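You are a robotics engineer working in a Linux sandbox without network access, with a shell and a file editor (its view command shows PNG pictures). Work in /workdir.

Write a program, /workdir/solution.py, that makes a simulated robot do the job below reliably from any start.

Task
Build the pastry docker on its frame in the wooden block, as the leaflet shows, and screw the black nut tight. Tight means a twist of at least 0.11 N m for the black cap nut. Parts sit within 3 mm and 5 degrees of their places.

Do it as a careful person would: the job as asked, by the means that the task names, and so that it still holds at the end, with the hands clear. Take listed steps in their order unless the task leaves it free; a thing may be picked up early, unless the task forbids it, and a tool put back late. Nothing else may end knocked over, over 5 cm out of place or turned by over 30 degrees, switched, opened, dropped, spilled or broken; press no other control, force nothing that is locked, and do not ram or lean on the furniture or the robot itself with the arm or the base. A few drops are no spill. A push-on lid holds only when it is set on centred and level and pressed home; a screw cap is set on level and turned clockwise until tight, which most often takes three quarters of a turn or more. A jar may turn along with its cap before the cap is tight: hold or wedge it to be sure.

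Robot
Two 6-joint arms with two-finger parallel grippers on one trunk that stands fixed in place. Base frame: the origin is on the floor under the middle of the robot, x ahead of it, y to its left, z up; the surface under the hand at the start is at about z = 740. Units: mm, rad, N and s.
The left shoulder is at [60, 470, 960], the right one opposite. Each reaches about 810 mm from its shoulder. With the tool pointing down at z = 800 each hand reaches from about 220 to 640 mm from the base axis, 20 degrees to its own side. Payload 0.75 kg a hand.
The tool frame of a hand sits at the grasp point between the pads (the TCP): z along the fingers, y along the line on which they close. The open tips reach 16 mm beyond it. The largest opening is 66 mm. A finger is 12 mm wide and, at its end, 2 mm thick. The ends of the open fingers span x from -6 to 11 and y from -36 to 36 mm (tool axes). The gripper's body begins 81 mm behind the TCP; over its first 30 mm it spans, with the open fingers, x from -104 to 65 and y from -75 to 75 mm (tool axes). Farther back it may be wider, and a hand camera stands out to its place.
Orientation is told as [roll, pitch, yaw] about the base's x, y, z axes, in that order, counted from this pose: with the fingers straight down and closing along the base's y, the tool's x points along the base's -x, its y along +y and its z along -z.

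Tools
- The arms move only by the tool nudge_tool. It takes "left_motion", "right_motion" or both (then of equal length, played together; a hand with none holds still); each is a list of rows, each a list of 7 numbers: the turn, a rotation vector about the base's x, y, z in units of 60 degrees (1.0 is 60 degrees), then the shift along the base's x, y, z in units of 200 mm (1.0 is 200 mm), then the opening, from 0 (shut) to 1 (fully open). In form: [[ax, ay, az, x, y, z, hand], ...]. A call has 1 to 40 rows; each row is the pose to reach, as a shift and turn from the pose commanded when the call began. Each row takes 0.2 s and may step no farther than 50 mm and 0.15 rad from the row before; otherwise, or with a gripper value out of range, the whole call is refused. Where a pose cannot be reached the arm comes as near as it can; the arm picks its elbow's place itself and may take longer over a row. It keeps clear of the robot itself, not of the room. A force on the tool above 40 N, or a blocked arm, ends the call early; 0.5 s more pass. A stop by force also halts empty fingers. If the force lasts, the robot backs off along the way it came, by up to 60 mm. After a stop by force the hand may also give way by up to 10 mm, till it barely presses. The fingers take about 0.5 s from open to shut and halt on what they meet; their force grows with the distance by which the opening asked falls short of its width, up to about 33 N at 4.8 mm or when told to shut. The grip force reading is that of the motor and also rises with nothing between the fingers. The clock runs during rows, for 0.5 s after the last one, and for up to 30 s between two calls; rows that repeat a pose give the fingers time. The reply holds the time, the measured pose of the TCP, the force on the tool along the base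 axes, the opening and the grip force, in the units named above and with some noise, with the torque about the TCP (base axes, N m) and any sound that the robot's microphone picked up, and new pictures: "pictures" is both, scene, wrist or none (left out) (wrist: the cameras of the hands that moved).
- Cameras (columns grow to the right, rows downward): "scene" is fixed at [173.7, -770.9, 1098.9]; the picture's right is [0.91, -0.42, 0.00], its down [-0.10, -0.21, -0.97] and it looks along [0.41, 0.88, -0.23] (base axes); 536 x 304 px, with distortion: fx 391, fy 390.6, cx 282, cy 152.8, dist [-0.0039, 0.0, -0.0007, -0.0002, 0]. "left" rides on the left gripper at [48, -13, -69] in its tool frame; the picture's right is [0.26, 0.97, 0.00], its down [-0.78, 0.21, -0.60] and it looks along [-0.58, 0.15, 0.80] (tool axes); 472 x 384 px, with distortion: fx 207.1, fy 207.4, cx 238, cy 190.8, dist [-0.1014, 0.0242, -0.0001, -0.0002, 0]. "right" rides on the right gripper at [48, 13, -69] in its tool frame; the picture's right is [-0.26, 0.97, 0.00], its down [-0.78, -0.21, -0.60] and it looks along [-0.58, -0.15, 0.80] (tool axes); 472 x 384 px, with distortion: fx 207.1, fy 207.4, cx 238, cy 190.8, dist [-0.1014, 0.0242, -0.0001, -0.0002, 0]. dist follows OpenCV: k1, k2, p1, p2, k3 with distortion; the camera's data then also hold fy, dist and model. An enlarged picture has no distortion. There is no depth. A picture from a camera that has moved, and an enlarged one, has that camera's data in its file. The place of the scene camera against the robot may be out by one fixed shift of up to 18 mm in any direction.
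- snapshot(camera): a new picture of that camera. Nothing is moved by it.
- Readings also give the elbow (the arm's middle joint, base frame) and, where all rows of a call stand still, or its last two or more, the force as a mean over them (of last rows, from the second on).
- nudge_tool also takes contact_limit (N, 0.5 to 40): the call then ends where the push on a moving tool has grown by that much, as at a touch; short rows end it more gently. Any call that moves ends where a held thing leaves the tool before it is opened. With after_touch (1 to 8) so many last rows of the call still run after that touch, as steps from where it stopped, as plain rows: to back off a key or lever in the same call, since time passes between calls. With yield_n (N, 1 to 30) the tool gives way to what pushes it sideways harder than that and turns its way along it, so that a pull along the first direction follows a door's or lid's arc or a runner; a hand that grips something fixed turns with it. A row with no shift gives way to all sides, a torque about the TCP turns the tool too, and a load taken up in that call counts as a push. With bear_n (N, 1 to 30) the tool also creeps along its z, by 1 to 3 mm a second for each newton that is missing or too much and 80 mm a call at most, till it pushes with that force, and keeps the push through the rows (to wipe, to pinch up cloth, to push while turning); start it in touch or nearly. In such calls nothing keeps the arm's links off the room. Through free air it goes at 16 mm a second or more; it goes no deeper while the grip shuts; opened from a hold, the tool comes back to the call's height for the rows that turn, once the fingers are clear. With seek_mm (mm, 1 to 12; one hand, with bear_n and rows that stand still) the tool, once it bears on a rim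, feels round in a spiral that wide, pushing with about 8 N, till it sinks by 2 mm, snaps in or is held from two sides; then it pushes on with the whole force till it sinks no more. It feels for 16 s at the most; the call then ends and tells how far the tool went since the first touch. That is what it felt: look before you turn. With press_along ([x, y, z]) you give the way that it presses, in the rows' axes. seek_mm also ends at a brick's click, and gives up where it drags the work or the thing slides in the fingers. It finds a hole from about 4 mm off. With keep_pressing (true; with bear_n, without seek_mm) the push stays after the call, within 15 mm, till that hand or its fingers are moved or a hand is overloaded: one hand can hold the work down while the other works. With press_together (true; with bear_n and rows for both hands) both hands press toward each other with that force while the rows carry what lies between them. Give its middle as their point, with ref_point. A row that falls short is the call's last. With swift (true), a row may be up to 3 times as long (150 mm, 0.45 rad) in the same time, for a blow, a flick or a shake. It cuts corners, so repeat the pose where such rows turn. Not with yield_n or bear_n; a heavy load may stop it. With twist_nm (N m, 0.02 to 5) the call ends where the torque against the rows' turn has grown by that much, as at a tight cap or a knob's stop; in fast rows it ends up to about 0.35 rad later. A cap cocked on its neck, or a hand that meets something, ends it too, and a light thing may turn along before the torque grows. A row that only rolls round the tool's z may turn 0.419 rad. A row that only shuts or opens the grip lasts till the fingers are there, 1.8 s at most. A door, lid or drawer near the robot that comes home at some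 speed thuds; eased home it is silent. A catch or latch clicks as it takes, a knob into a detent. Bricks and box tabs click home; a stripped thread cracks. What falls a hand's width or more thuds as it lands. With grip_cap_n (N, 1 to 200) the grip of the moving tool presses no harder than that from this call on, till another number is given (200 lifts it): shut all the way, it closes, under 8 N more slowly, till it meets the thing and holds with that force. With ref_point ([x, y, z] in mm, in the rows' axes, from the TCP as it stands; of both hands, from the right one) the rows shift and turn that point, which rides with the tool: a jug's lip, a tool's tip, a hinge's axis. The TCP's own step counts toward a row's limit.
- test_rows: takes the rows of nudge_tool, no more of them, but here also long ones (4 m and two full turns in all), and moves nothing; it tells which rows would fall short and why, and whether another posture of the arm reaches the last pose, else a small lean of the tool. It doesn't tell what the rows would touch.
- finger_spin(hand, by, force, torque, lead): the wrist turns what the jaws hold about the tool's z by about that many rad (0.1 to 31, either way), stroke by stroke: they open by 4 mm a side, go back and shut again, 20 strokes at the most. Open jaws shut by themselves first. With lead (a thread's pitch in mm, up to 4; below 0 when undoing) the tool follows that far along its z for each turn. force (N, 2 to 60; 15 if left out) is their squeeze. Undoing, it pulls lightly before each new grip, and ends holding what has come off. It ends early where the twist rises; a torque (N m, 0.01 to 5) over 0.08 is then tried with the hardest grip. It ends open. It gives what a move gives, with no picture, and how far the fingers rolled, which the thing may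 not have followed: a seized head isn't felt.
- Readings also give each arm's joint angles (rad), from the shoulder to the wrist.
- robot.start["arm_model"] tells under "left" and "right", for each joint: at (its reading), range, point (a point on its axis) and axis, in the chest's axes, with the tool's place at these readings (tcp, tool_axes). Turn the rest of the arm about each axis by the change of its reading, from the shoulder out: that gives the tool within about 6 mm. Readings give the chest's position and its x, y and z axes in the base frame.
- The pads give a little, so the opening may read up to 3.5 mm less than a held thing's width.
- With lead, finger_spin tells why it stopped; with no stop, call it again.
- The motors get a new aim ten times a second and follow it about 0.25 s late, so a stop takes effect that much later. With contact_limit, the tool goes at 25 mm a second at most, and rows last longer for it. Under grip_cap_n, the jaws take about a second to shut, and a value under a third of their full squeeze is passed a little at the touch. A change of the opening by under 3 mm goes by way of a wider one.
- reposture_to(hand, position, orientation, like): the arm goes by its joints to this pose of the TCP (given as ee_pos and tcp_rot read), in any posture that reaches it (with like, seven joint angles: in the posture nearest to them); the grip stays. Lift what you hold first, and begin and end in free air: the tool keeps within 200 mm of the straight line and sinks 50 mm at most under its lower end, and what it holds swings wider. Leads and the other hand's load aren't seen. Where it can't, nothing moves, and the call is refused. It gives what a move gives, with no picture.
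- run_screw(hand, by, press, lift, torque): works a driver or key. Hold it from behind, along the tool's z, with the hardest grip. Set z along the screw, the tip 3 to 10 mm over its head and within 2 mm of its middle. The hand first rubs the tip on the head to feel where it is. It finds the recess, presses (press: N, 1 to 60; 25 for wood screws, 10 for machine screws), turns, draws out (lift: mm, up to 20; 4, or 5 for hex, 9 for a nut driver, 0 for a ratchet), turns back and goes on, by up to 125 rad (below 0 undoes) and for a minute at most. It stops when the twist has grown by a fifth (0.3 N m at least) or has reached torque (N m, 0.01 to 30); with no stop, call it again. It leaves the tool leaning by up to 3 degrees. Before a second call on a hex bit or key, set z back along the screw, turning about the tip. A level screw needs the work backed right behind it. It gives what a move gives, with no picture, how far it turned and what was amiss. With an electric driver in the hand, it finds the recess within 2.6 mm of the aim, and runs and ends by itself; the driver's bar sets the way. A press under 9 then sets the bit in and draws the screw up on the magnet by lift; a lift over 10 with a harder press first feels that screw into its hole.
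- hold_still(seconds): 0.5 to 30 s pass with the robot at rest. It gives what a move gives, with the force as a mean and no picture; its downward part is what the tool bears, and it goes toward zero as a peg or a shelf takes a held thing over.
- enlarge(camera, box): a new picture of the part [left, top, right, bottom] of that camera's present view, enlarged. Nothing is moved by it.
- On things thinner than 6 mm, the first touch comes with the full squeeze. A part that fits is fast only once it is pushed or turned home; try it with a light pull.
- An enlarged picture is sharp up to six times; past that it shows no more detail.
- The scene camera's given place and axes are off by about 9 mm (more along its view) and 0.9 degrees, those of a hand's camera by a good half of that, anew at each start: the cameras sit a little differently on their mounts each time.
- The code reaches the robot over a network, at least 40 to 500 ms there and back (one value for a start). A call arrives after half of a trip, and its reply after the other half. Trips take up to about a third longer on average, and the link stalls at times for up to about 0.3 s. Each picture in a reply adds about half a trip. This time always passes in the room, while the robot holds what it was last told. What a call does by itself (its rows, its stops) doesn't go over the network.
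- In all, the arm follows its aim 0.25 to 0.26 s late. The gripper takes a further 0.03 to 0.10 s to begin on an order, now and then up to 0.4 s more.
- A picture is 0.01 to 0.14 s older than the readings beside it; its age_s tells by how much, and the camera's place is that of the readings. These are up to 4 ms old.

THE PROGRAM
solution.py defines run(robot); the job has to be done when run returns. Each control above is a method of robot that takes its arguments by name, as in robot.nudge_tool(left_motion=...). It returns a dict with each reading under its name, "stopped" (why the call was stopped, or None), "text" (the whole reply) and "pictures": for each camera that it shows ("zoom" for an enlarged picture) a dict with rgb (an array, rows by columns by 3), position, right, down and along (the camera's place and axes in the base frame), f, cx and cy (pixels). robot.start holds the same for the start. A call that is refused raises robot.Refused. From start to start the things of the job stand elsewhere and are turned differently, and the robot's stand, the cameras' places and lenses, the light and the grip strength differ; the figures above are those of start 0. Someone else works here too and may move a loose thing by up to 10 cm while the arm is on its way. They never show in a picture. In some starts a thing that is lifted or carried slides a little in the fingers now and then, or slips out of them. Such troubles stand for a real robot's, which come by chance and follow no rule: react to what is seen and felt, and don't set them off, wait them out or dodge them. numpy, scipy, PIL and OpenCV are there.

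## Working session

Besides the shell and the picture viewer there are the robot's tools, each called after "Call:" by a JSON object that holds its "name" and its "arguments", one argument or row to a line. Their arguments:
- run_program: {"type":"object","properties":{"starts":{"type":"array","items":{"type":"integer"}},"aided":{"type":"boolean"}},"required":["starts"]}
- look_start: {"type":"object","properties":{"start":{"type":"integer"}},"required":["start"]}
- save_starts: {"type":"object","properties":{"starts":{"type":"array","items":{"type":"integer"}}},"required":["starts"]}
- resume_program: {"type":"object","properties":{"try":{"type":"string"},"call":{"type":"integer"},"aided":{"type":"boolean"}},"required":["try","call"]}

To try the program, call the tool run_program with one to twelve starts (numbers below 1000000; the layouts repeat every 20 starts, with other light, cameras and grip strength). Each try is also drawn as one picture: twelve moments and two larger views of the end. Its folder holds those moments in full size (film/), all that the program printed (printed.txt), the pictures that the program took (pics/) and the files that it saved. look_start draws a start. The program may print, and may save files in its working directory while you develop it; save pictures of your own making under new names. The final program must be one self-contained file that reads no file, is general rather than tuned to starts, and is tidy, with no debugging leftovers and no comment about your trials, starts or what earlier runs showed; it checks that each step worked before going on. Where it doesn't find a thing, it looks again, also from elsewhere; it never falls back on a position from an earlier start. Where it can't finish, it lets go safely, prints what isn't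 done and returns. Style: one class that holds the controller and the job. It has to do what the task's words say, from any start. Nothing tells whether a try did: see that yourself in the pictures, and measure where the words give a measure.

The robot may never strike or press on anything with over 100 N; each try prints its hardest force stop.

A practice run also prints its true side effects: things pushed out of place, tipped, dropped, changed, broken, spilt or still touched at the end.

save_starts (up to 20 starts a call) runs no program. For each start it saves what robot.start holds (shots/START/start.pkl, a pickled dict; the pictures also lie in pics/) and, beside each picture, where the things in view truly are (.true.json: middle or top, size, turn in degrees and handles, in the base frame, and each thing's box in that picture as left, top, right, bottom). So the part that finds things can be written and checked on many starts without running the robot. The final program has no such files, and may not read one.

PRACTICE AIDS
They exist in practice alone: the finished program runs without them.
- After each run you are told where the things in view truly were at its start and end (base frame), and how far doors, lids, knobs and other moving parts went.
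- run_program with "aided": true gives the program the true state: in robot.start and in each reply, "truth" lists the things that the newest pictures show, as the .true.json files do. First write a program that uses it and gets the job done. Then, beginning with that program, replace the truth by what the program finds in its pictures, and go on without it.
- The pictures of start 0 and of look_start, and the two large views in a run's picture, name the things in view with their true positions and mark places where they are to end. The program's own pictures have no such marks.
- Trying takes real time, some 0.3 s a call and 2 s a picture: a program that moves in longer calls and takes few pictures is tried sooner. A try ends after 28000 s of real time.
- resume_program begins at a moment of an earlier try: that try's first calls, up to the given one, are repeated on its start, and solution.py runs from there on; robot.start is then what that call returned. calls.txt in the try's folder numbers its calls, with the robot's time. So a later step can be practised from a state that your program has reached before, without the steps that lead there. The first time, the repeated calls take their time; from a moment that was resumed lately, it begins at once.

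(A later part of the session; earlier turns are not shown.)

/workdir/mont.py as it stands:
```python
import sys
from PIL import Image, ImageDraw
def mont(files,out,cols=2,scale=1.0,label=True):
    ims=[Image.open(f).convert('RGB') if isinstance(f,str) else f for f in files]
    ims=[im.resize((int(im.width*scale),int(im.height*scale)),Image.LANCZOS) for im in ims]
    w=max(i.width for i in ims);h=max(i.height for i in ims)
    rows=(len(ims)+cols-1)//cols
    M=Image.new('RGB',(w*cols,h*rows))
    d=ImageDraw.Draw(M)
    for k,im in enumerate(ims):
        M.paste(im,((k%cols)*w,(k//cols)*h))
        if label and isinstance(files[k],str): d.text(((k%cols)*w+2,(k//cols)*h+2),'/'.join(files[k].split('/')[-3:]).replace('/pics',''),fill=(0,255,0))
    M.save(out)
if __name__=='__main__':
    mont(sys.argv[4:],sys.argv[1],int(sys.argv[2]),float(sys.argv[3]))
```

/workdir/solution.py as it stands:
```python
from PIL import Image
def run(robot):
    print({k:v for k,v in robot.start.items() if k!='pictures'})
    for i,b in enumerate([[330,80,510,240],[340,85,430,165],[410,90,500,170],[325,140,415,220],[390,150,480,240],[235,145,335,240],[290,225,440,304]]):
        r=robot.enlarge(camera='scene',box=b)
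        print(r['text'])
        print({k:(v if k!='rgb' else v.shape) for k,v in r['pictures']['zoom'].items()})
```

View /workdir/v/a.png

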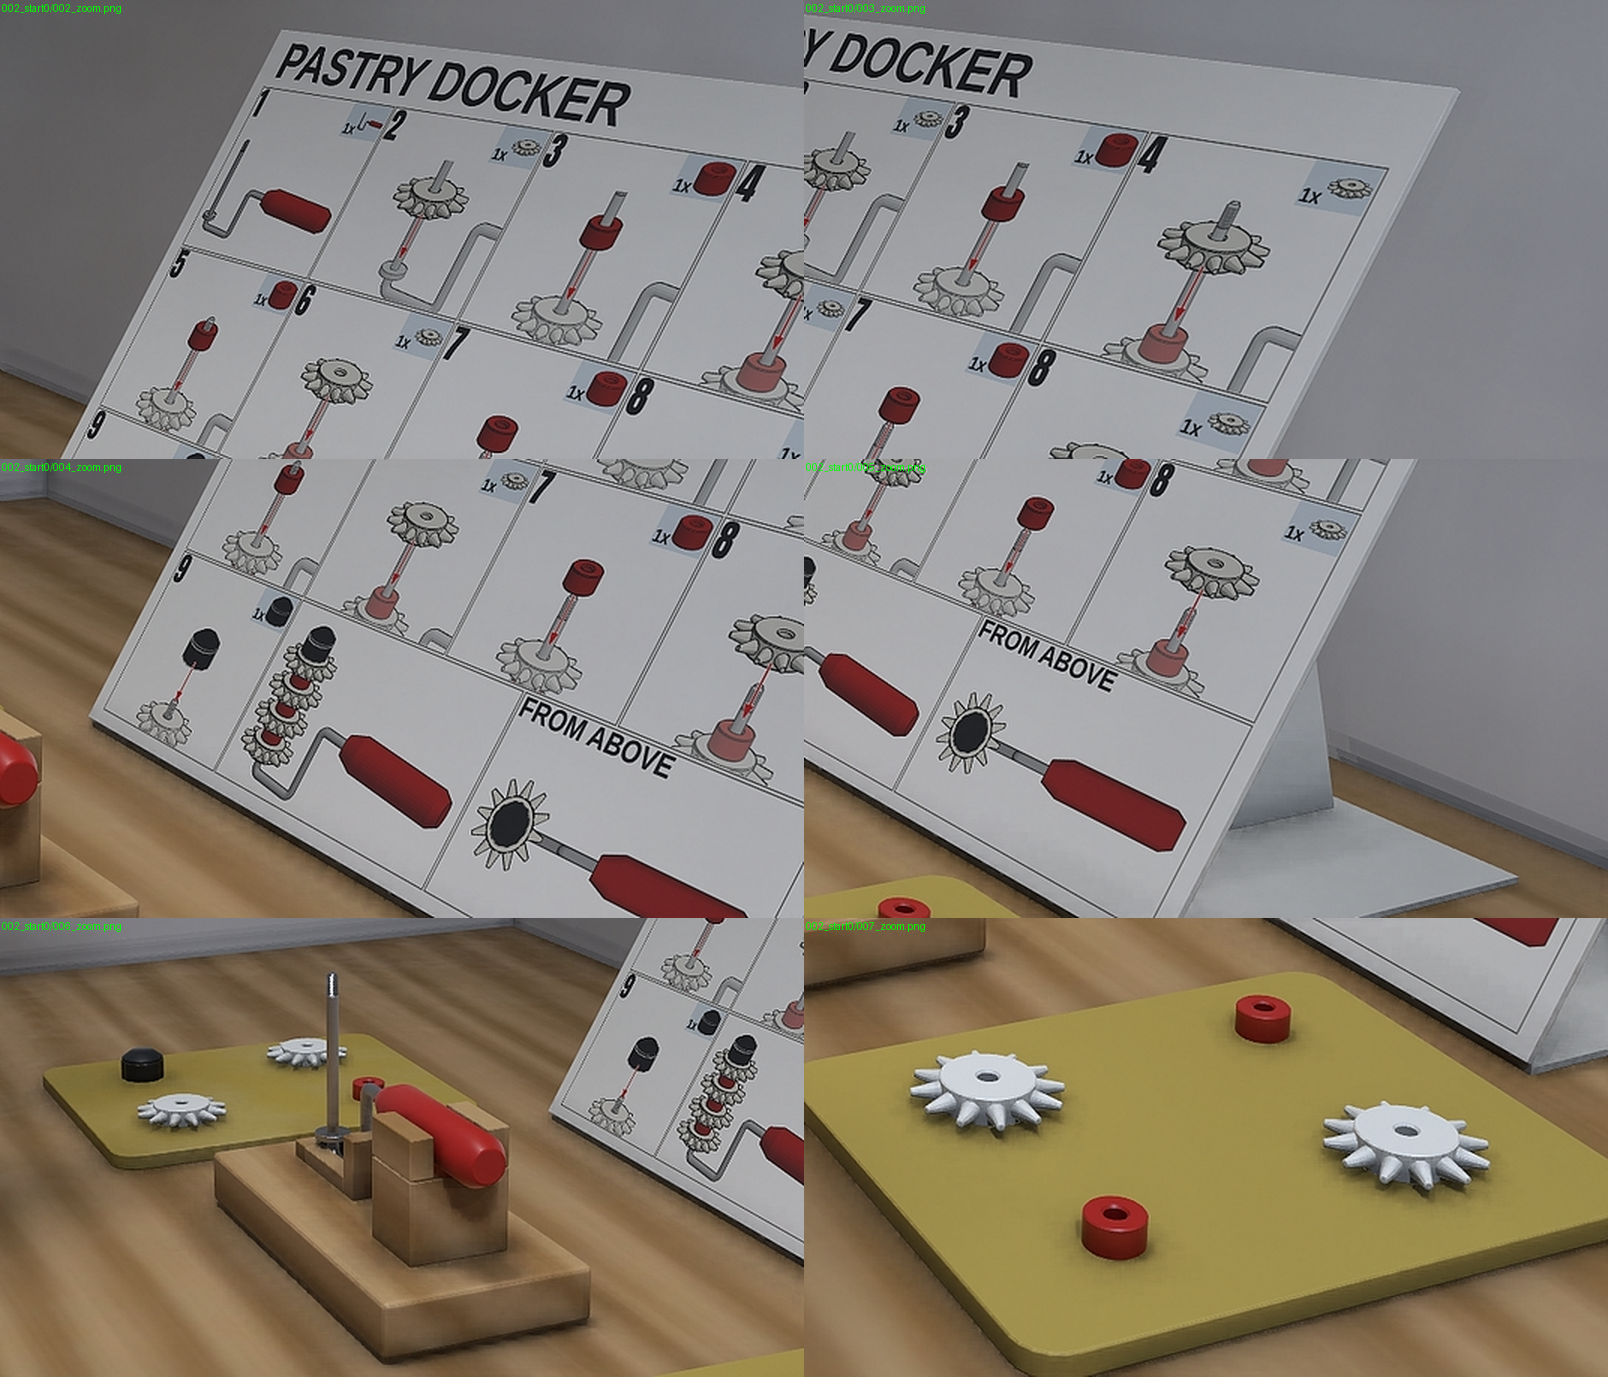

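```bash
cd /workdir; cat > lay.py <<'EOF'
import pickle,json
from PIL import Image
from mont import mont
ims=[]
for s in range(20):
    d=pickle.load(open(f'shots/{s}/start.pkl','rb'))
    T={}
    for c in ['scene','left','right']:
        for t in json.load(open(f'shots/{s}/pics/000_{c}.true.json'))['things']:
            T[(t['name'],tuple(t['centre']))]=t
    print('start',s,d['left_ee_pos'],d['right_ee_pos'],d['chest position'], d['pictures']['scene']['position'],d['pictures']['scene']['along'],d['pictures']['scene']['f'],d['pictures']['left']['f'],d['pictures']['right']['f'],d['arm_model']['left']['point'][1])
    print('   ','; '.join(f"{k[0].split()[-1]} {[int(x) for x in k[1]]}"+(f" y{t['yaw']}" if k[0].split()[-1] in('frame','block','board') else '')+(f" {t['size']}" if s==-1 else '') for k,t in sorted(T.items())))
    print('   ',set((k[0].split()[-1],tuple(t['size'])) for k,t in T.items()))
    ims.append(Image.fromarray(d['pictures']['scene']['rgb']))
mont(ims,'v/a.png',4,0.9)
print(d.keys(), d['pictures']['scene'].keys())
EOF
python lay.py
```

```text
start 0 [332.0, 120.9, 1019.1] [307.3, -175.0, 1057.2] [-0.1, -0.1, 960.0] [ 173.7 -770.9 1098.9] [ 0.4089  0.8823 -0.2333] 391.0 207.1 207.1 [60.0, 470.0, 0.0]
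    nut [512, 304, 757]; frame [536, -13, 817] y-90.0; spacer [507, -308, 754]; spacer [620, 209, 754]; spacer [632, -216, 754]; wheel [507, 216, 754]; wheel [517, -220, 754]; wheel [617, 296, 754]; wheel [618, -305, 754]; block [536, 0, 783] y-90.0; board [566, 255, 744] y-91.0; board [570, -263, 744] y-93.0
    {('spacer', (19.0, 19.0, 10.0)), ('board', (180.0, 220.0, 9.0)), ('frame', (175.0, 24.0, 97.0)), ('wheel', (51.0, 51.0, 10.0)), ('nut', (26.0, 26.0, 17.0)), ('block', (210.0, 100.0, 86.0))}
start 1 [316.0, 159.8, 1068.2] [323.5, -720.3, 1074.7] [-0.2, 0.1, 960.0] [   38.3 -1024.7  1274.9] [ 0.4154  0.8538 -0.3138] 426.0 207.1 207.1 [60.0, 470.0, 0.0]
    nut [511, 298, 757]; frame [536, -13, 817] y-90.0; spacer [508, -283, 754]; spacer [621, 205, 754]; spacer [644, -209, 754]; wheel [508, 210, 754]; wheel [529, -197, 754]; wheel [616, 292, 754]; wheel [617, -296, 754]; block [536, 0, 783] y-90.0; board [566, 250, 744] y-90.0
    {('spacer', (19.0, 19.0, 10.0)), ('board', (180.0, 220.0, 9.0)), ('frame', (175.0, 24.0, 97.0)), ('wheel', (51.0, 51.0, 10.0)), ('nut', (26.0, 26.0, 17.0)), ('block', (210.0, 100.0, 86.0))}
start 2 [322.8, 144.5, 1019.7] [360.7, -209.7, 1019.6] [0.1, -0.1, 959.9] [ 270.8  119.8 1739.9] [ 0.284  -0.1326 -0.9496] 426.0 207.1 207.1 [60.0, 470.0, 0.0]
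    nut [518, 288, 757]; frame [536, -13, 817] y-90.0; spacer [506, -298, 754]; spacer [626, -200, 754]; spacer [626, 192, 754]; wheel [511, -210, 754]; wheel [513, 200, 754]; wheel [616, -290, 754]; wheel [623, 280, 754]; block [536, 0, 783] y-90.0; board [566, -250, 744] y-90.0; board [572, 239, 744] y-91.0
    {('spacer', (19.0, 19.0, 10.0)), ('board', (180.0, 220.0, 9.0)), ('frame', (175.0, 24.0, 97.0)), ('wheel', (51.0, 51.0, 10.0)), ('nut', (26.0, 26.0, 17.0)), ('block', (210.0, 100.0, 86.0))}
start 3 [315.0, 161.0, 1067.0] [323.6, -141.3, 1019.3] [0.2, 0.1, 959.8] [ 351.1 -794.3 1105.7] [ 0.2048  0.9471 -0.247 ] 379.6 207.1 207.1 [60.0, 470.0, 0.0]
    nut [511, 298, 757]; frame [536, -13, 817] y-90.0; spacer [515, -277, 754]; spacer [621, 205, 754]; spacer [648, -198, 754]; wheel [508, 210, 754]; wheel [533, -190, 754]; wheel [616, 292, 754]; wheel [625, -286, 754]; block [536, 0, 783] y-90.0; board [566, 250, 744] y-90.0; board [581, -238, 744] y-99.0
    {('spacer', (19.0, 19.0, 10.0)), ('board', (180.0, 220.0, 9.0)), ('frame', (175.0, 24.0, 97.0)), ('wheel', (51.0, 51.0, 10.0)), ('nut', (26.0, 26.0, 17.0)), ('block', (210.0, 100.0, 86.0))}
start 4 [316.1, 160.6, 1074.1] [272.2, -97.5, 1061.6] [-0.1, -0.2, 959.9] [ 208.1 -739.1 1131.2] [ 0.3685  0.8865 -0.2799] 377.4 207.1 207.1 [60.0, 470.0, 0.0]
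    nut [515, 305, 757]; frame [536, -13, 817] y-90.0; spacer [507, -281, 754]; spacer [619, 205, 754]; spacer [627, -182, 754]; wheel [507, 217, 754]; wheel [512, -193, 754]; wheel [617, -272, 754]; wheel [620, 292, 754]; block [536, 0, 783] y-90.0; board [567, 253, 744] y-94.0
    {('spacer', (19.0, 19.0, 10.0)), ('board', (180.0, 220.0, 9.0)), ('frame', (175.0, 24.0, 97.0)), ('wheel', (51.0, 51.0, 10.0)), ('nut', (26.0, 26.0, 17.0)), ('block', (210.0, 100.0, 86.0))}
start 5 [324.5, 140.1, 1019.6] [365.1, -203.3, 1019.6] [-0.1, 0.1, 960.2] [  72.3 -645.9 1212.7] [ 0.5428  0.729  -0.417 ] 426.0 207.1 207.1 [60.0, 470.0, 0.0]
    nut [512, 285, 757]; frame [536, -13, 817] y-90.0; spacer [513, -290, 754]; spacer [624, 195, 754]; spacer [625, -182, 754]; wheel [511, -202, 754]; wheel [511, 197, 754]; wheel [617, 282, 754]; wheel [622, -273, 754]; block [536, 0, 783] y-90.0; board [568, 238, 744] y-89.0; board [569, -237, 744] y-85.0
    {('spacer', (19.0, 19.0, 10.0)), ('board', (180.0, 220.0, 9.0)), ('frame', (175.0, 24.0, 97.0)), ('wheel', (51.0, 51.0, 10.0)), ('nut', (26.0, 26.0, 17.0)), ('block', (210.0, 100.0, 86.0))}
start 6 [320.0, 150.6, 1018.9] [334.6, -111.8, 1018.4] [0.0, 0.0, 959.9] [ 288.3 -725.6 1282.9] [ 0.2853  0.8294 -0.4802] 361.8 207.1 207.1 [60.0, 470.0, 0.0]
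    nut [510, 301, 757]; frame [536, -13, 817] y-90.0; spacer [506, -298, 754]; spacer [622, 211, 754]; spacer [626, -200, 754]; wheel [509, 213, 754]; wheel [511, -210, 754]; wheel [615, 298, 754]; wheel [616, -290, 754]; block [536, 0, 783] y-90.0; board [566, -250, 744] y-90.0; board [566, 255, 744] y-89.0
    {('spacer', (19.0, 19.0, 10.0)), ('board', (180.0, 220.0, 9.0)), ('frame', (175.0, 24.0, 97.0)), ('wheel', (51.0, 51.0, 10.0)), ('nut', (26.0, 26.0, 17.0)), ('block', (210.0, 100.0, 86.0))}
start 7 [390.5, 210.7, 1019.1] [324.5, -138.9, 1019.4] [0.1, -0.0, 960.1] [ 176.6 -718.8 1207. ] [ 0.3947  0.8385 -0.3756] 373.5 207.1 207.1 [60.0, 470.0, 0.0]
    nut [511, 298, 757]; frame [536, -13, 817] y-90.0; spacer [515, -299, 754]; spacer [619, -184, 754]; spacer [621, 205, 754]; wheel [506, -211, 754]; wheel [508, 210, 754]; wheel [616, 292, 754]; wheel [622, -275, 754]; block [536, 0, 783] y-90.0; board [566, 250, 744] y-90.0; board [567, -243, 744] y-81.0
    {('spacer', (19.0, 19.0, 10.0)), ('board', (180.0, 220.0, 9.0)), ('frame', (175.0, 24.0, 97.0)), ('wheel', (51.0, 51.0, 10.0)), ('nut', (26.0, 26.0, 17.0)), ('block', (210.0, 100.0, 86.0))}
start 8 [273.8, 94.9, 1065.5] [370.8, -192.7, 1019.5] [0.1, -0.0, 960.2] [    4.2 -1022.1  1285.4] [ 0.4501  0.8351 -0.3164] 426.0 207.1 207.1 [60.0, 470.0, 0.0]
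    nut [511, 298, 757]; frame [536, -13, 817] y-90.0; spacer [513, -279, 754]; spacer [621, 205, 754]; spacer [653, -212, 754]; wheel [508, 210, 754]; wheel [539, -194, 754]; wheel [616, 292, 754]; wheel [622, -297, 754]; block [536, 0, 783] y-90.0; board [583, -246, 744] y-104.0
    {('spacer', (19.0, 19.0, 10.0)), ('board', (180.0, 220.0, 9.0)), ('frame', (175.0, 24.0, 97.0)), ('wheel', (51.0, 51.0, 10.0)), ('nut', (26.0, 26.0, 17.0)), ('block', (210.0, 100.0, 86.0))}
start 9 [266.7, 113.7, 1085.6] [313.5, -164.1, 1097.6] [-0.1, 0.1, 960.3] [ 174.2 -687.5 1263.5] [ 0.3945  0.8033 -0.4462] 373.9 207.1 207.1 [60.0, 470.0, 0.0]
    nut [520, 297, 757]; frame [536, -13, 817] y-90.0; spacer [507, -288, 754]; spacer [621, 194, 754]; spacer [633, -199, 754]; wheel [509, 210, 754]; wheel [518, -201, 754]; wheel [617, -288, 754]; wheel [624, 282, 754]; block [536, 0, 783] y-90.0; board [570, -244, 744] y-94.0
    {('spacer', (19.0, 19.0, 10.0)), ('board', (180.0, 220.0, 9.0)), ('frame', (175.0, 24.0, 97.0)), ('wheel', (51.0, 51.0, 10.0)), ('nut', (26.0, 26.0, 17.0)), ('block', (210.0, 100.0, 86.0))}
start 10 [274.2, 93.6, 1053.4] [314.3, -163.0, 1042.2] [0.1, -0.1, 960.0] [ 202.2 -717.2 1217.6] [ 0.3663  0.8439 -0.392 ] 370.4 207.1 207.1 [60.0, 470.0, 0.0]
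    nut [520, 296, 757]; frame [536, -13, 817] y-90.0; spacer [508, -290, 754]; spacer [618, 191, 754]; spacer [632, -197, 754]; wheel [507, 209, 754]; wheel [517, -202, 754]; wheel [618, -286, 754]; wheel [623, 278, 754]; block [536, 0, 783] y-90.0; board [570, -244, 744] y-92.0
    {('spacer', (19.0, 19.0, 10.0)), ('board', (180.0, 220.0, 9.0)), ('frame', (175.0, 24.0, 97.0)), ('wheel', (51.0, 51.0, 10.0)), ('nut', (26.0, 26.0, 17.0)), ('block', (210.0, 100.0, 86.0))}
start 11 [274.7, 91.5, 1059.3] [325.8, -134.8, 1019.1] [0.1, 0.0, 960.1] [ 261.3 -724.2 1267.7] [ 0.2898  0.8422 -0.4547] 370.0 207.1 207.1 [60.0, 470.0, 0.0]
    nut [511, 298, 757]; frame [536, -13, 817] y-90.0; spacer [508, -287, 754]; spacer [621, 205, 754]; spacer [638, -201, 754]; wheel [508, 210, 754]; wheel [522, -200, 754]; wheel [616, 292, 754]; wheel [619, -290, 754]; block [536, 0, 783] y-90.0; board [573, -245, 744] y-96.0
    {('spacer', (19.0, 19.0, 10.0)), ('board', (180.0, 220.0, 9.0)), ('frame', (175.0, 24.0, 97.0)), ('wheel', (51.0, 51.0, 10.0)), ('nut', (26.0, 26.0, 17.0)), ('block', (210.0, 100.0, 86.0))}
start 12 [260.2, 128.8, 1100.4] [366.1, -200.2, 1041.6] [0.1, -0.0, 960.1] [ 166.5 -729.9 1089.8] [ 0.4201  0.8717 -0.2525] 426.0 207.1 207.1 [60.0, 470.0, 0.0]
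    nut [511, 298, 757]; frame [536, -13, 817] y-90.0; spacer [509, -281, 754]; spacer [621, 205, 754]; spacer [625, -179, 754]; wheel [508, 210, 754]; wheel [510, -193, 754]; wheel [616, 292, 754]; wheel [618, -269, 754]; block [536, 0, 783] y-90.0; board [567, -231, 744] y-88.0
    {('spacer', (19.0, 19.0, 10.0)), ('board', (180.0, 220.0, 9.0)), ('frame', (175.0, 24.0, 97.0)), ('wheel', (51.0, 51.0, 10.0)), ('nut', (26.0, 26.0, 17.0)), ('block', (210.0, 100.0, 86.0))}
start 13 [263.4, 122.6, 1075.3] [322.2, -144.0, 1019.8] [-0.2, 0.1, 960.1] [  10.2 -641.8 1162.7] [ 0.5888  0.7491 -0.3036] 397.6 207.1 207.1 [60.0, 470.0, 0.0]
    nut [511, 298, 757]; frame [536, -13, 817] y-90.0; spacer [506, -298, 754]; spacer [621, 205, 754]; spacer [626, -200, 754]; wheel [508, 210, 754]; wheel [511, -210, 754]; wheel [616, -290, 754]; wheel [616, 292, 754]; block [536, 0, 783] y-90.0; board [566, -250, 744] y-90.0
    {('spacer', (19.0, 19.0, 10.0)), ('board', (180.0, 220.0, 9.0)), ('frame', (175.0, 24.0, 97.0)), ('wheel', (51.0, 51.0, 10.0)), ('nut', (26.0, 26.0, 17.0)), ('block', (210.0, 100.0, 86.0))}
start 14 [370.9, 192.5, 1019.8] [363.6, -204.9, 1042.3] [-0.2, 0.1, 960.0] [ 244.5 -772.  1106.8] [ 0.3243  0.9029 -0.282 ] 419.1 207.1 207.1 [60.0, 470.0, 0.0]
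    nut [511, 298, 757]; frame [536, -13, 817] y-90.0; spacer [506, -298, 754]; spacer [621, 205, 754]; spacer [626, -200, 754]; wheel [508, 210, 754]; wheel [511, -210, 754]; wheel [616, -290, 754]; wheel [616, 292, 754]; block [536, 0, 783] y-90.0; board [566, -250, 744] y-90.0; board [566, 250, 744] y-90.0
    {('spacer', (19.0, 19.0, 10.0)), ('board', (180.0, 220.0, 9.0)), ('frame', (175.0, 24.0, 97.0)), ('wheel', (51.0, 51.0, 10.0)), ('nut', (26.0, 26.0, 17.0)), ('block', (210.0, 100.0, 86.0))}
start 15 [334.0, 116.0, 1018.2] [362.6, -207.3, 1049.8] [-0.2, 0.1, 959.9] [ 111.  -689.9 1182.7] [ 0.4674  0.7987 -0.3789] 426.0 207.1 207.1 [60.0, 470.0, 0.0]
    nut [521, 302, 757]; frame [536, -13, 817] y-90.0; spacer [506, -298, 754]; spacer [622, 198, 754]; spacer [626, -200, 754]; wheel [510, 215, 754]; wheel [511, -210, 754]; wheel [616, -290, 754]; wheel [625, 285, 754]; block [536, 0, 783] y-90.0; board [566, -250, 744] y-90.0; board [571, 249, 744] y-96.0
    {('spacer', (19.0, 19.0, 10.0)), ('board', (180.0, 220.0, 9.0)), ('frame', (175.0, 24.0, 97.0)), ('wheel', (51.0, 51.0, 10.0)), ('nut', (26.0, 26.0, 17.0)), ('block', (210.0, 100.0, 86.0))}
start 16 [334.6, 114.9, 1018.8] [311.3, -167.2, 1099.5] [0.1, 0.1, 960.1] [  46.6 -618.8 1258.4] [ 0.6266  0.6568 -0.4196] 399.4 207.1 207.1 [60.0, 470.0, 0.0]
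    nut [511, 298, 757]; frame [536, -13, 817] y-90.0; spacer [509, -292, 754]; spacer [621, 205, 754]; spacer [635, -203, 754]; wheel [508, 210, 754]; wheel [520, -205, 754]; wheel [616, 292, 754]; wheel [619, -292, 754]; block [536, 0, 783] y-90.0; board [566, 250, 744] y-90.0; board [572, -248, 744] y-94.0
    {('spacer', (19.0, 19.0, 10.0)), ('board', (180.0, 220.0, 9.0)), ('frame', (175.0, 24.0, 97.0)), ('wheel', (51.0, 51.0, 10.0)), ('nut', (26.0, 26.0, 17.0)), ('block', (210.0, 100.0, 86.0))}
start 17 [374.0, 185.3, 1019.0] [370.2, -193.1, 1019.6] [-0.1, -0.1, 960.1] [  57.4 -688.6 1153.6] [ 0.5714  0.7671 -0.2918] 398.9 207.1 207.1 [60.0, 470.0, 0.0]
    nut [511, 298, 757]; frame [536, -13, 817] y-90.0; spacer [513, -304, 754]; spacer [621, 205, 754]; spacer [629, -202, 754]; wheel [508, 210, 754]; wheel [515, -216, 754]; wheel [616, 292, 754]; wheel [622, -293, 754]; block [536, 0, 783] y-90.0; board [566, 250, 744] y-90.0; board [571, -254, 744] y-88.0
    {('spacer', (19.0, 19.0, 10.0)), ('board', (180.0, 220.0, 9.0)), ('frame', (175.0, 24.0, 97.0)), ('wheel', (51.0, 51.0, 10.0)), ('nut', (26.0, 26.0, 17.0)), ('block', (210.0, 100.0, 86.0))}
start 18 [320.2, 149.8, 1019.6] [263.5, -119.5, 1089.0] [0.2, -0.0, 960.0] [  76.3 -615.2 1273.1] [ 0.5973  0.6675 -0.4446] 393.6 207.1 207.1 [60.0, 470.0, 0.0]
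    nut [516, 297, 757]; frame [536, -13, 817] y-90.0; spacer [511, -285, 754]; spacer [620, 197, 754]; spacer [625, -179, 754]; wheel [508, 210, 754]; wheel [511, -196, 754]; wheel [621, -270, 754]; wheel [621, 284, 754]; block [536, 0, 783] y-90.0; board [568, 246, 744] y-94.0
    {('spacer', (19.0, 19.0, 10.0)), ('board', (180.0, 220.0, 9.0)), ('frame', (175.0, 24.0, 97.0)), ('wheel', (51.0, 51.0, 10.0)), ('nut', (26.0, 26.0, 17.0)), ('block', (210.0, 100.0, 86.0))}
start 19 [333.2, 117.9, 1018.9] [316.4, -157.6, 1093.6] [0.0, -0.2, 960.2] [  17.6 -643.2 1175.1] [ 0.6617  0.6809 -0.3139] 404.2 207.1 207.1 [60.0, 470.0, 0.0]
    nut [512, 290, 757]; frame [536, -13, 817] y-90.0; spacer [506, -298, 754]; spacer [621, 196, 754]; spacer [626, -200, 754]; wheel [508, 202, 754]; wheel [511, -210, 754]; wheel [616, -290, 754]; wheel [617, 283, 754]; block [536, 0, 783] y-90.0; board [566, -250, 744] y-90.0; board [567, 241, 744] y-91.0
    {('spacer', (19.0, 19.0, 10.0)), ('board', (180.0, 220.0, 9.0)), ('frame', (175.0, 24.0, 97.0)), ('wheel', (51.0, 51.0, 10.0)), ('nut', (26.0, 26.0, 17.0)), ('block', (210.0, 100.0, 86.0))}
dict_keys(['stopped', 'text', 'time', 'left_ee_pos', 'left_tcp_rot', 'left_wrist_force', 'left_torque', 'left_grip_width', 'left_finger_force', 'left_joint angles', 'left_elbow', 'right_ee_pos', 'right_tcp_rot', 'right_wrist_force', 'right_torque', 'right_grip_width', 'right_finger_force', 'right_joint angles', 'right_elbow', 'chest position', 'chest axes', 'pictures', 'arm_model']) dict_keys(['position', 'right', 'down', 'along', 'f', 'cx', 'cy', 'fy', 'dist', 'model', 'age_s', 'rgb'])
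```

View /workdir/v/a.png

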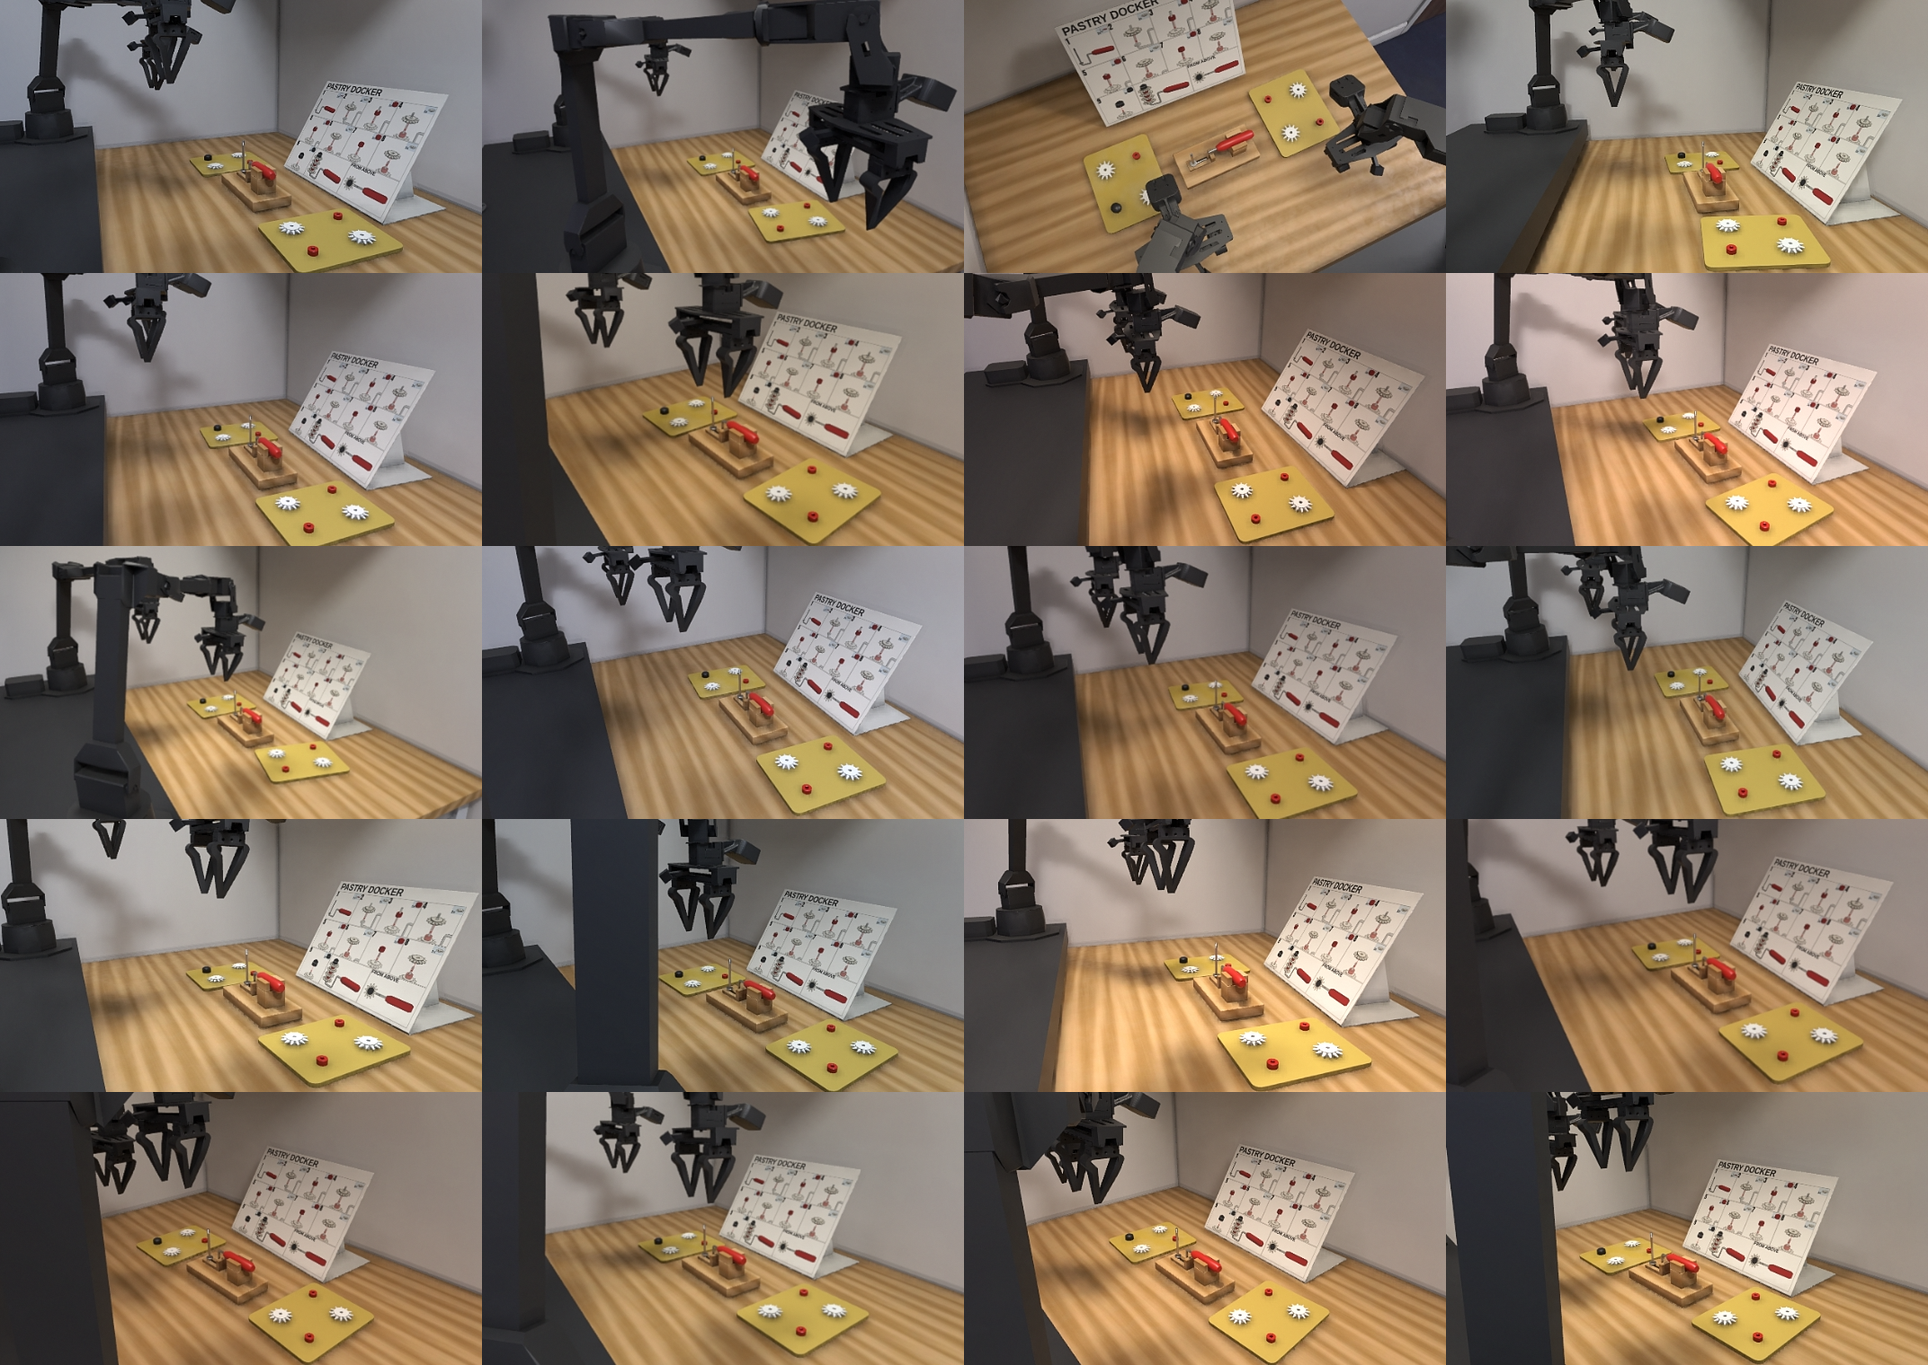

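```bash
cd /workdir; cat > g.py <<'EOF'
import json,numpy as np
def ray(j,u,v):
    c=json.load(open(j)); d=np.array(c['along'])+np.array(c['right'])*(u-c['cx'])/c['f']+np.array(c['down'])*(v-c['cy'])/c['f']
    return np.array(c['position']),d
def hit(j,u,v,ax,val):
    o,d=ray(j,u,v); return (o+d*(val-o[ax])/d[ax]).round(1)
P='runs/002_start0/pics/00%d_zoom.json'
print(hit(P%4,61,177,2,740),hit(P%7,485,101,2,740))
print('wheel',hit(P%7,(988-804)/1.5,(1077-918)/1.5,2,759))
print('tip',hit(P%6,333/1.5,(972-918)/1.5,2,865),hit(P%6,333/1.5,(972-918)/1.5,0,536),hit(P%6,333/1.5,(1133-918)/1.5,0,536))
for y in (-150,-180,-200): print(hit(P%3,(1458-804)/1.5,88/1.5,1,y))
for y in (150,180,200): print(hit(P%2,283/1.5,30/1.5,1,y))
EOF
python g.py; cat runs/002_start0/calls.txt; python -c "import cv2,scipy,numpy,sys;print(cv2.__version__,scipy.__version__,numpy.__version__,sys.version)"; pip list 2>/dev/null | head -40
```

```text
[716.4 166.8 740. ] [ 716.1 -261.7  740. ]
wheel [ 516.  -215.2  759. ]
tip [543.2  92.5 865. ] [536.   75.7 869.5] [536.   77.2 784. ]
[1025.  -150.   992.8]
[ 983.9 -180.   997.9]
[ 956.5 -200.  1001.3]
[ 858.7  150.  1012.5]
[ 881.   180.  1009.7]
[ 895.9  200.  1007.8]
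1 0.2 s enlarge
2 0.6 s enlarge
3 1.0 s enlarge
4 1.5 s enlarge
5 1.9 s enlarge
6 2.3 s enlarge
7 2.7 s enlarge
4.12.0 1.16.1 2.3.5 3.13.15 (main, Aug  5 2026, 12:25:43) [GCC 15.3.0]
```

```bash
cd /workdir; cat > base.py <<'EOF'
import numpy as np, pickle
from scipy.spatial.transform import Rotation as Rot
np.set_printoptions(precision=2,suppress=True,linewidth=200)
R0=np.diag([-1.,1.,-1.])
def rv(v): return Rot.from_rotvec(np.asarray(v,float)).as_matrix()
def logR(R): return Rot.from_matrix(R).as_rotvec()
def rpy2R(r): return Rot.from_euler('xyz',r).as_matrix()@R0
def R2rpy(R): return Rot.from_matrix(R@R0).as_euler('xyz')
SH={'left':np.array([60,470,960.]),'right':np.array([60,-470,960.])}
def lean(hand,p,deg,roll=0):
    az=np.arctan2(p[1]-SH[hand][1],p[0]-SH[hand][0])
    return rv([0,0,az])@rv([0,-np.radians(deg),0])@R0@rv([0,0,np.radians(roll)])
class B:
    def __init__(s,robot):
        s.r=robot; s.last=robot.start; s.cmd={}; s.op={}; s.log=[]; s.n=0
        for h in('left','right'):
            s.cmd[h]=s.pose(h); s.op[h]=1.0 if s.last[h+'_grip_width']>63 else 0.0
    def pose(s,h): return np.array(s.last[h+'_ee_pos']),rpy2R(s.last[h+'_tcp_rot'])
    def call(s,name,**k):
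        r=getattr(s.r,name)(**k); s.n+=1
        if 'left_ee_pos' in r: s.last=r
        s.log.append((s.n,name,k,{a:({c:{x:y for x,y in p.items() if x!='rgb'} for c,p in b.items()} if a=='pictures' else b) for a,b in r.items()}))
        return r
    def save(s): pickle.dump(s.log,open('log.pkl','wb'))
    def rows(s,h,p,R,op=None,step=30,rstep=0.12,hold=0,nmin=1):
        p0,Rc=s.cmd[h]; d=np.array(p,float)-p0; w=logR(R@Rc.T)
        n=max(nmin,int(np.ceil(max(np.linalg.norm(d)/step,np.linalg.norm(w)/rstep))))
        o=s.op[h] if op is None else op
        rows=[list(w*(i/n)/(np.pi/3))+list(d*(i/n)/200)+[o] for i in range(1,n+1)]
        return rows+[rows[-1]]*hold
    def move(s,h,p,R=None,op=None,step=30,rstep=0.12,hold=0,nmin=1,**k):
        if R is None: R=s.cmd[h][1]
        rows=s.rows(h,p,R,op,step,rstep,hold,nmin)
        r=s.call('nudge_tool',**{h+'_motion':rows},**k)
        s.cmd[h]=(np.array(p,float),R)
        if op is not None: s.op[h]=op
        return r
    def show(s,h,tag=''):
        p,R=s.pose(h); pc,Rc=s.cmd[h]
        print(s.n,tag,'t%.1f'%s.last['time'],p,'err',p-pc,np.degrees(logR(R@Rc.T)),'q',np.round(s.last[h+'_joint angles'],3).tolist(),'F',s.last[h+'_wrist_force'],'w',s.last[h+'_grip_width'],s.last['stopped'] or '')
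    def zoom(s,h,c,half):
        return s.call('enlarge',camera=h,box=[int(c[0]-half),int(c[1]-half*384/472),int(c[0]+half),int(c[1]+half*384/472)])
def proj(pic,P):
    d=np.array(P,float)-pic['position']; x=d@pic['right']/(d@pic['along']); y=d@pic['down']/(d@pic['along'])
    k=pic.get('dist',[0]*5); r2=x*x+y*y; g=1+k[0]*r2+k[1]*r2*r2
    return np.array([pic['cx']+pic['f']*x*g,pic['cy']+pic.get('fy',pic['f'])*y*g])
EOF
cat > e1.py <<'EOF'
def run(robot):
    b=B(robot); h='left'
    ax=np.array([536,64.5,865.])
    for l in (0,8,10,15,20):
        r=robot.test_rows(left_motion=b.rows(h,ax+[0,0,10],lean(h,ax,l),step=1000,rstep=10)); print(l,r['text'])
    for l in (30,35,40,45):
        r=robot.test_rows(right_motion=b.rows('right',ax+[0,0,10],lean('right',ax,l),step=1000,rstep=10)); print(l,r['text'])
    R=lean(h,ax,25)
    r=b.move(h,ax+[0,0,80],R,pictures='both'); b.show(h); print(r['text'])
    r=b.move(h,ax+[0,0,40],R,pictures='both'); b.show(h)
    pic=r['pictures'][h]
    b.zoom(h,proj(pic,ax-[0,0,30]),90); b.zoom(h,proj(pic,ax),39)
    for d in ([1,0,0],[-1,0,0],[0,1,0],[0,-1,0],[0,0,1],[0,0,-1]):
        for i in range(6):
            b.move(h,b.cmd[h][0]+np.array(d)*2.0); b.show(h,d)
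    w=np.array([507,216,754.])
    R=lean(h,w,25)
    b.move(h,w+[0,0,150],R); b.show(h)
    r=b.move(h,w+[0,0,60],R,pictures='both'); b.show(h)
    b.zoom(h,proj(r['pictures'][h],w),60)
    r=b.move(h,w+[0,0,35],R,pictures='both'); b.show(h)
    b.zoom(h,proj(r['pictures'][h],w),70)
    b.call('enlarge',camera='scene',box=[195,140,285,200])
    b.save()
EOF
cat base.py e1.py > solution.py
```

```text
(no output)
```

Call:
{"name": "run_program", "arguments": {
  "starts": [0],
  "aided": true
}}

```text
start 0: the program ran to its end; ended at 50 s after 55 calls; force stops 0; side effects: none; picture: runs/003_start0/film.png
truly, at the start (base frame, mm): spiked wheel middle [507.0, 216.0, 754.0], turned -91.0 degrees; red spacer middle [632.0, -216.0, 754.0], turned -93.0 degrees; spiked wheel middle [517.0, -220.0, 754.0], turned -81.0 degrees; red spacer middle [620.0, 209.0, 754.0], turned -91.0 degrees; spiked wheel middle [617.0, 296.0, 754.0], turned -71.0 degrees; red spacer middle [507.0, -308.0, 754.0], turned -93.0 degrees; spiked wheel middle [618.0, -305.0, 754.0], turned -86.0 degrees; black cap nut middle [512.0, 304.0, 757.0], turned -91.0 degrees; docker frame middle [536.0, -13.0, 817.0], turned -90.0 degrees; wooden assembly block middle [536.0, 0.0, 783.0], turned -90.0 degrees; yellow cutting board middle [566.0, 255.0, 744.0], turned -91.0 degrees; yellow cutting board middle [570.0, -263.0, 744.0], turned -93.0 degrees
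truly, at the end (base frame, mm): spiked wheel middle [507.0, 216.0, 754.0], turned -91.0 degrees; red spacer middle [632.0, -216.0, 754.0], turned -93.0 degrees; spiked wheel middle [517.0, -220.0, 754.0], turned -81.0 degrees; red spacer middle [620.0, 209.0, 754.0], turned -91.0 degrees; spiked wheel middle [617.0, 296.0, 754.0], turned -71.0 degrees; red spacer middle [507.0, -308.0, 754.0], turned -93.0 degrees; spiked wheel middle [618.0, -305.0, 754.0], turned -86.0 degrees; black cap nut middle [512.0, 304.0, 757.0], turned -91.0 degrees; yellow cutting board middle [566.0, 255.0, 744.0], turned -91.0 degrees; wooden assembly block middle [536.0, 0.0, 783.0], turned -90.0 degrees; docker frame middle [536.0, -13.0, 817.0], turned -90.0 degrees; docker leaflet middle [804.0, -58.0, 873.0], turned -90.0 degrees; yellow cutting board middle [570.0, -263.0, 744.0], turned -93.0 degrees
 w 66.0 
28 [0, -1, 0] t31.4 [535.2  69.9 901.1] err [-0.8  5.4 -3.9] [-0.3   1.18 -0.42] q [0.691, 0.735, 0.0, 1.037, 0.03, 0.948, -0.031] F [-3.0, 3.5, 0.0] w 66.0 
29 [0, 0, 1] t32.3 [534.8  69.9 901.2] err [-1.2  5.4 -5.8] [-0.15  1.35 -0.42] q [0.693, 0.735, 0.0, 1.035, 0.03, 0.951, -0.03] F [-2.8, 2.1, -0.3] w 66.0 
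30 [0, 0, 1] t33.3 [535.4  69.3 903.2] err [-0.6  4.8 -5.8] [-0.22  1.27 -0.42] q [0.693, 0.735, 0.0, 1.026, 0.03, 0.958, -0.03] F [-1.9, 1.8, 0.2] w 66.0 
31 [0, 0, 1] t34.3 [535.   69.6 904.1] err [-1.   5.1 -6.9] [-0.15  1.35 -0.42] q [0.693, 0.737, 0.0, 1.023, 0.03, 0.965, -0.028] F [-3.2, 1.7, -0.3] w 66.0 
32 [0, 0, 1] t35.3 [534.5  69.9 904. ] err [-1.5  5.4 -9. ] [-0.04  1.49 -0.42] q [0.693, 0.737, 0.0, 1.021, 0.03, 0.969, -0.028] F [-2.4, 2.7, -0.9] w 66.0 
33 [0, 0, 1] t36.3 [535.   69.4 906. ] err [-1.   4.9 -9. ] [ 0.04  1.57 -0.42] q [0.693, 0.737, 0.0, 1.014, 0.03, 0.976, -0.028] F [-2.5, 1.4, -0.7] w 66.0 
34 [0, 0, 1] t37.4 [534.4  69.5 906.6] err [ -1.6   5.  -10.4] [ 0.07  1.62 -0.42] q [0.693, 0.737, 0.0, 1.012, 0.03, 0.981, -0.028] F [-2.6, 1.8, 0.5] w 66.0 
35 [0, 0, -1] t38.3 [535.2  69.  907.6] err [-0.8  4.5 -7.4] [-0.04  1.49 -0.42] q [0.693, 0.737, 0.0, 1.009, 0.03, 0.981, -0.028] F [-1.2, 1.3, -0.6] w 66.0 
36 [0, 0, -1] t39.4 [535.8  68.2 908. ] err [-0.2  3.7 -5. ] [-0.22  1.27 -0.42] q [0.693, 0.737, 0.0, 1.009, 0.03, 0.976, -0.028] F [-0.2, -0.5, 0.1] w 66.0 
37 [0, 0, -1] t40.4 [536.6  67.6 908.5] err [ 0.6  3.1 -2.5] [-0.44  1.   -0.42] q [0.693, 0.737, 0.0, 1.009, 0.03, 0.97, -0.028] F [0.5, 0.0, 1.3] w 66.0 
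38 [0, 0, -1] t41.4 [536.7  67.2 907.5] err [ 0.7  2.7 -1.5] [-0.55  0.87 -0.42] q [0.693, 0.737, 0.0, 1.012, 0.03, 0.962, -0.028] F [1.1, -1.3, 1.0] w 66.0 
39 [0, 0, -1] t42.5 [537.   66.9 907.1] err [1.  2.4 0.1] [-0.63  0.79 -0.42] q [0.695, 0.737, 0.0, 1.016, 0.03, 0.956, -0.028] F [1.4, -0.6, 1.7] w 66.0 
40 [0, 0, -1] t43.6 [536.8  67.  905.6] err [0.8 2.5 0.6] [-0.63  0.79 -0.42] q [0.695, 0.737, 0.0, 1.019, 0.03, 0.953, -0.028] F [-0.7, -0.2, 1.4] w 66.0 
41  t45.6 [504.7 215.5 896.4] err [-2.3 -0.5 -7.6] [-0.21  1.85 -0.57] q [0.51, 0.379, 0.0, 1.667, 0.038, 0.688, -0.038] F [2.8, -1.9, -0.3] w 66.0 
42  t46.9 [504.7 216.5 819.3] err [-2.3  0.5  5.3] [-0.82  0.55 -0.25] q [0.51, 0.508, 0.0, 1.759, 0.049, 0.44, -0.047] F [0.3, -0.1, 0.4] w 66.0 
44  t48.7 [504.3 217.  794.3] err [-2.7  1.   5.3] [-0.85  0.5  -0.25] q [0.51, 0.56, 0.0, 1.772, 0.054, 0.374, -0.054] F [0.6, 0.4, -0.1] w 66.0
```

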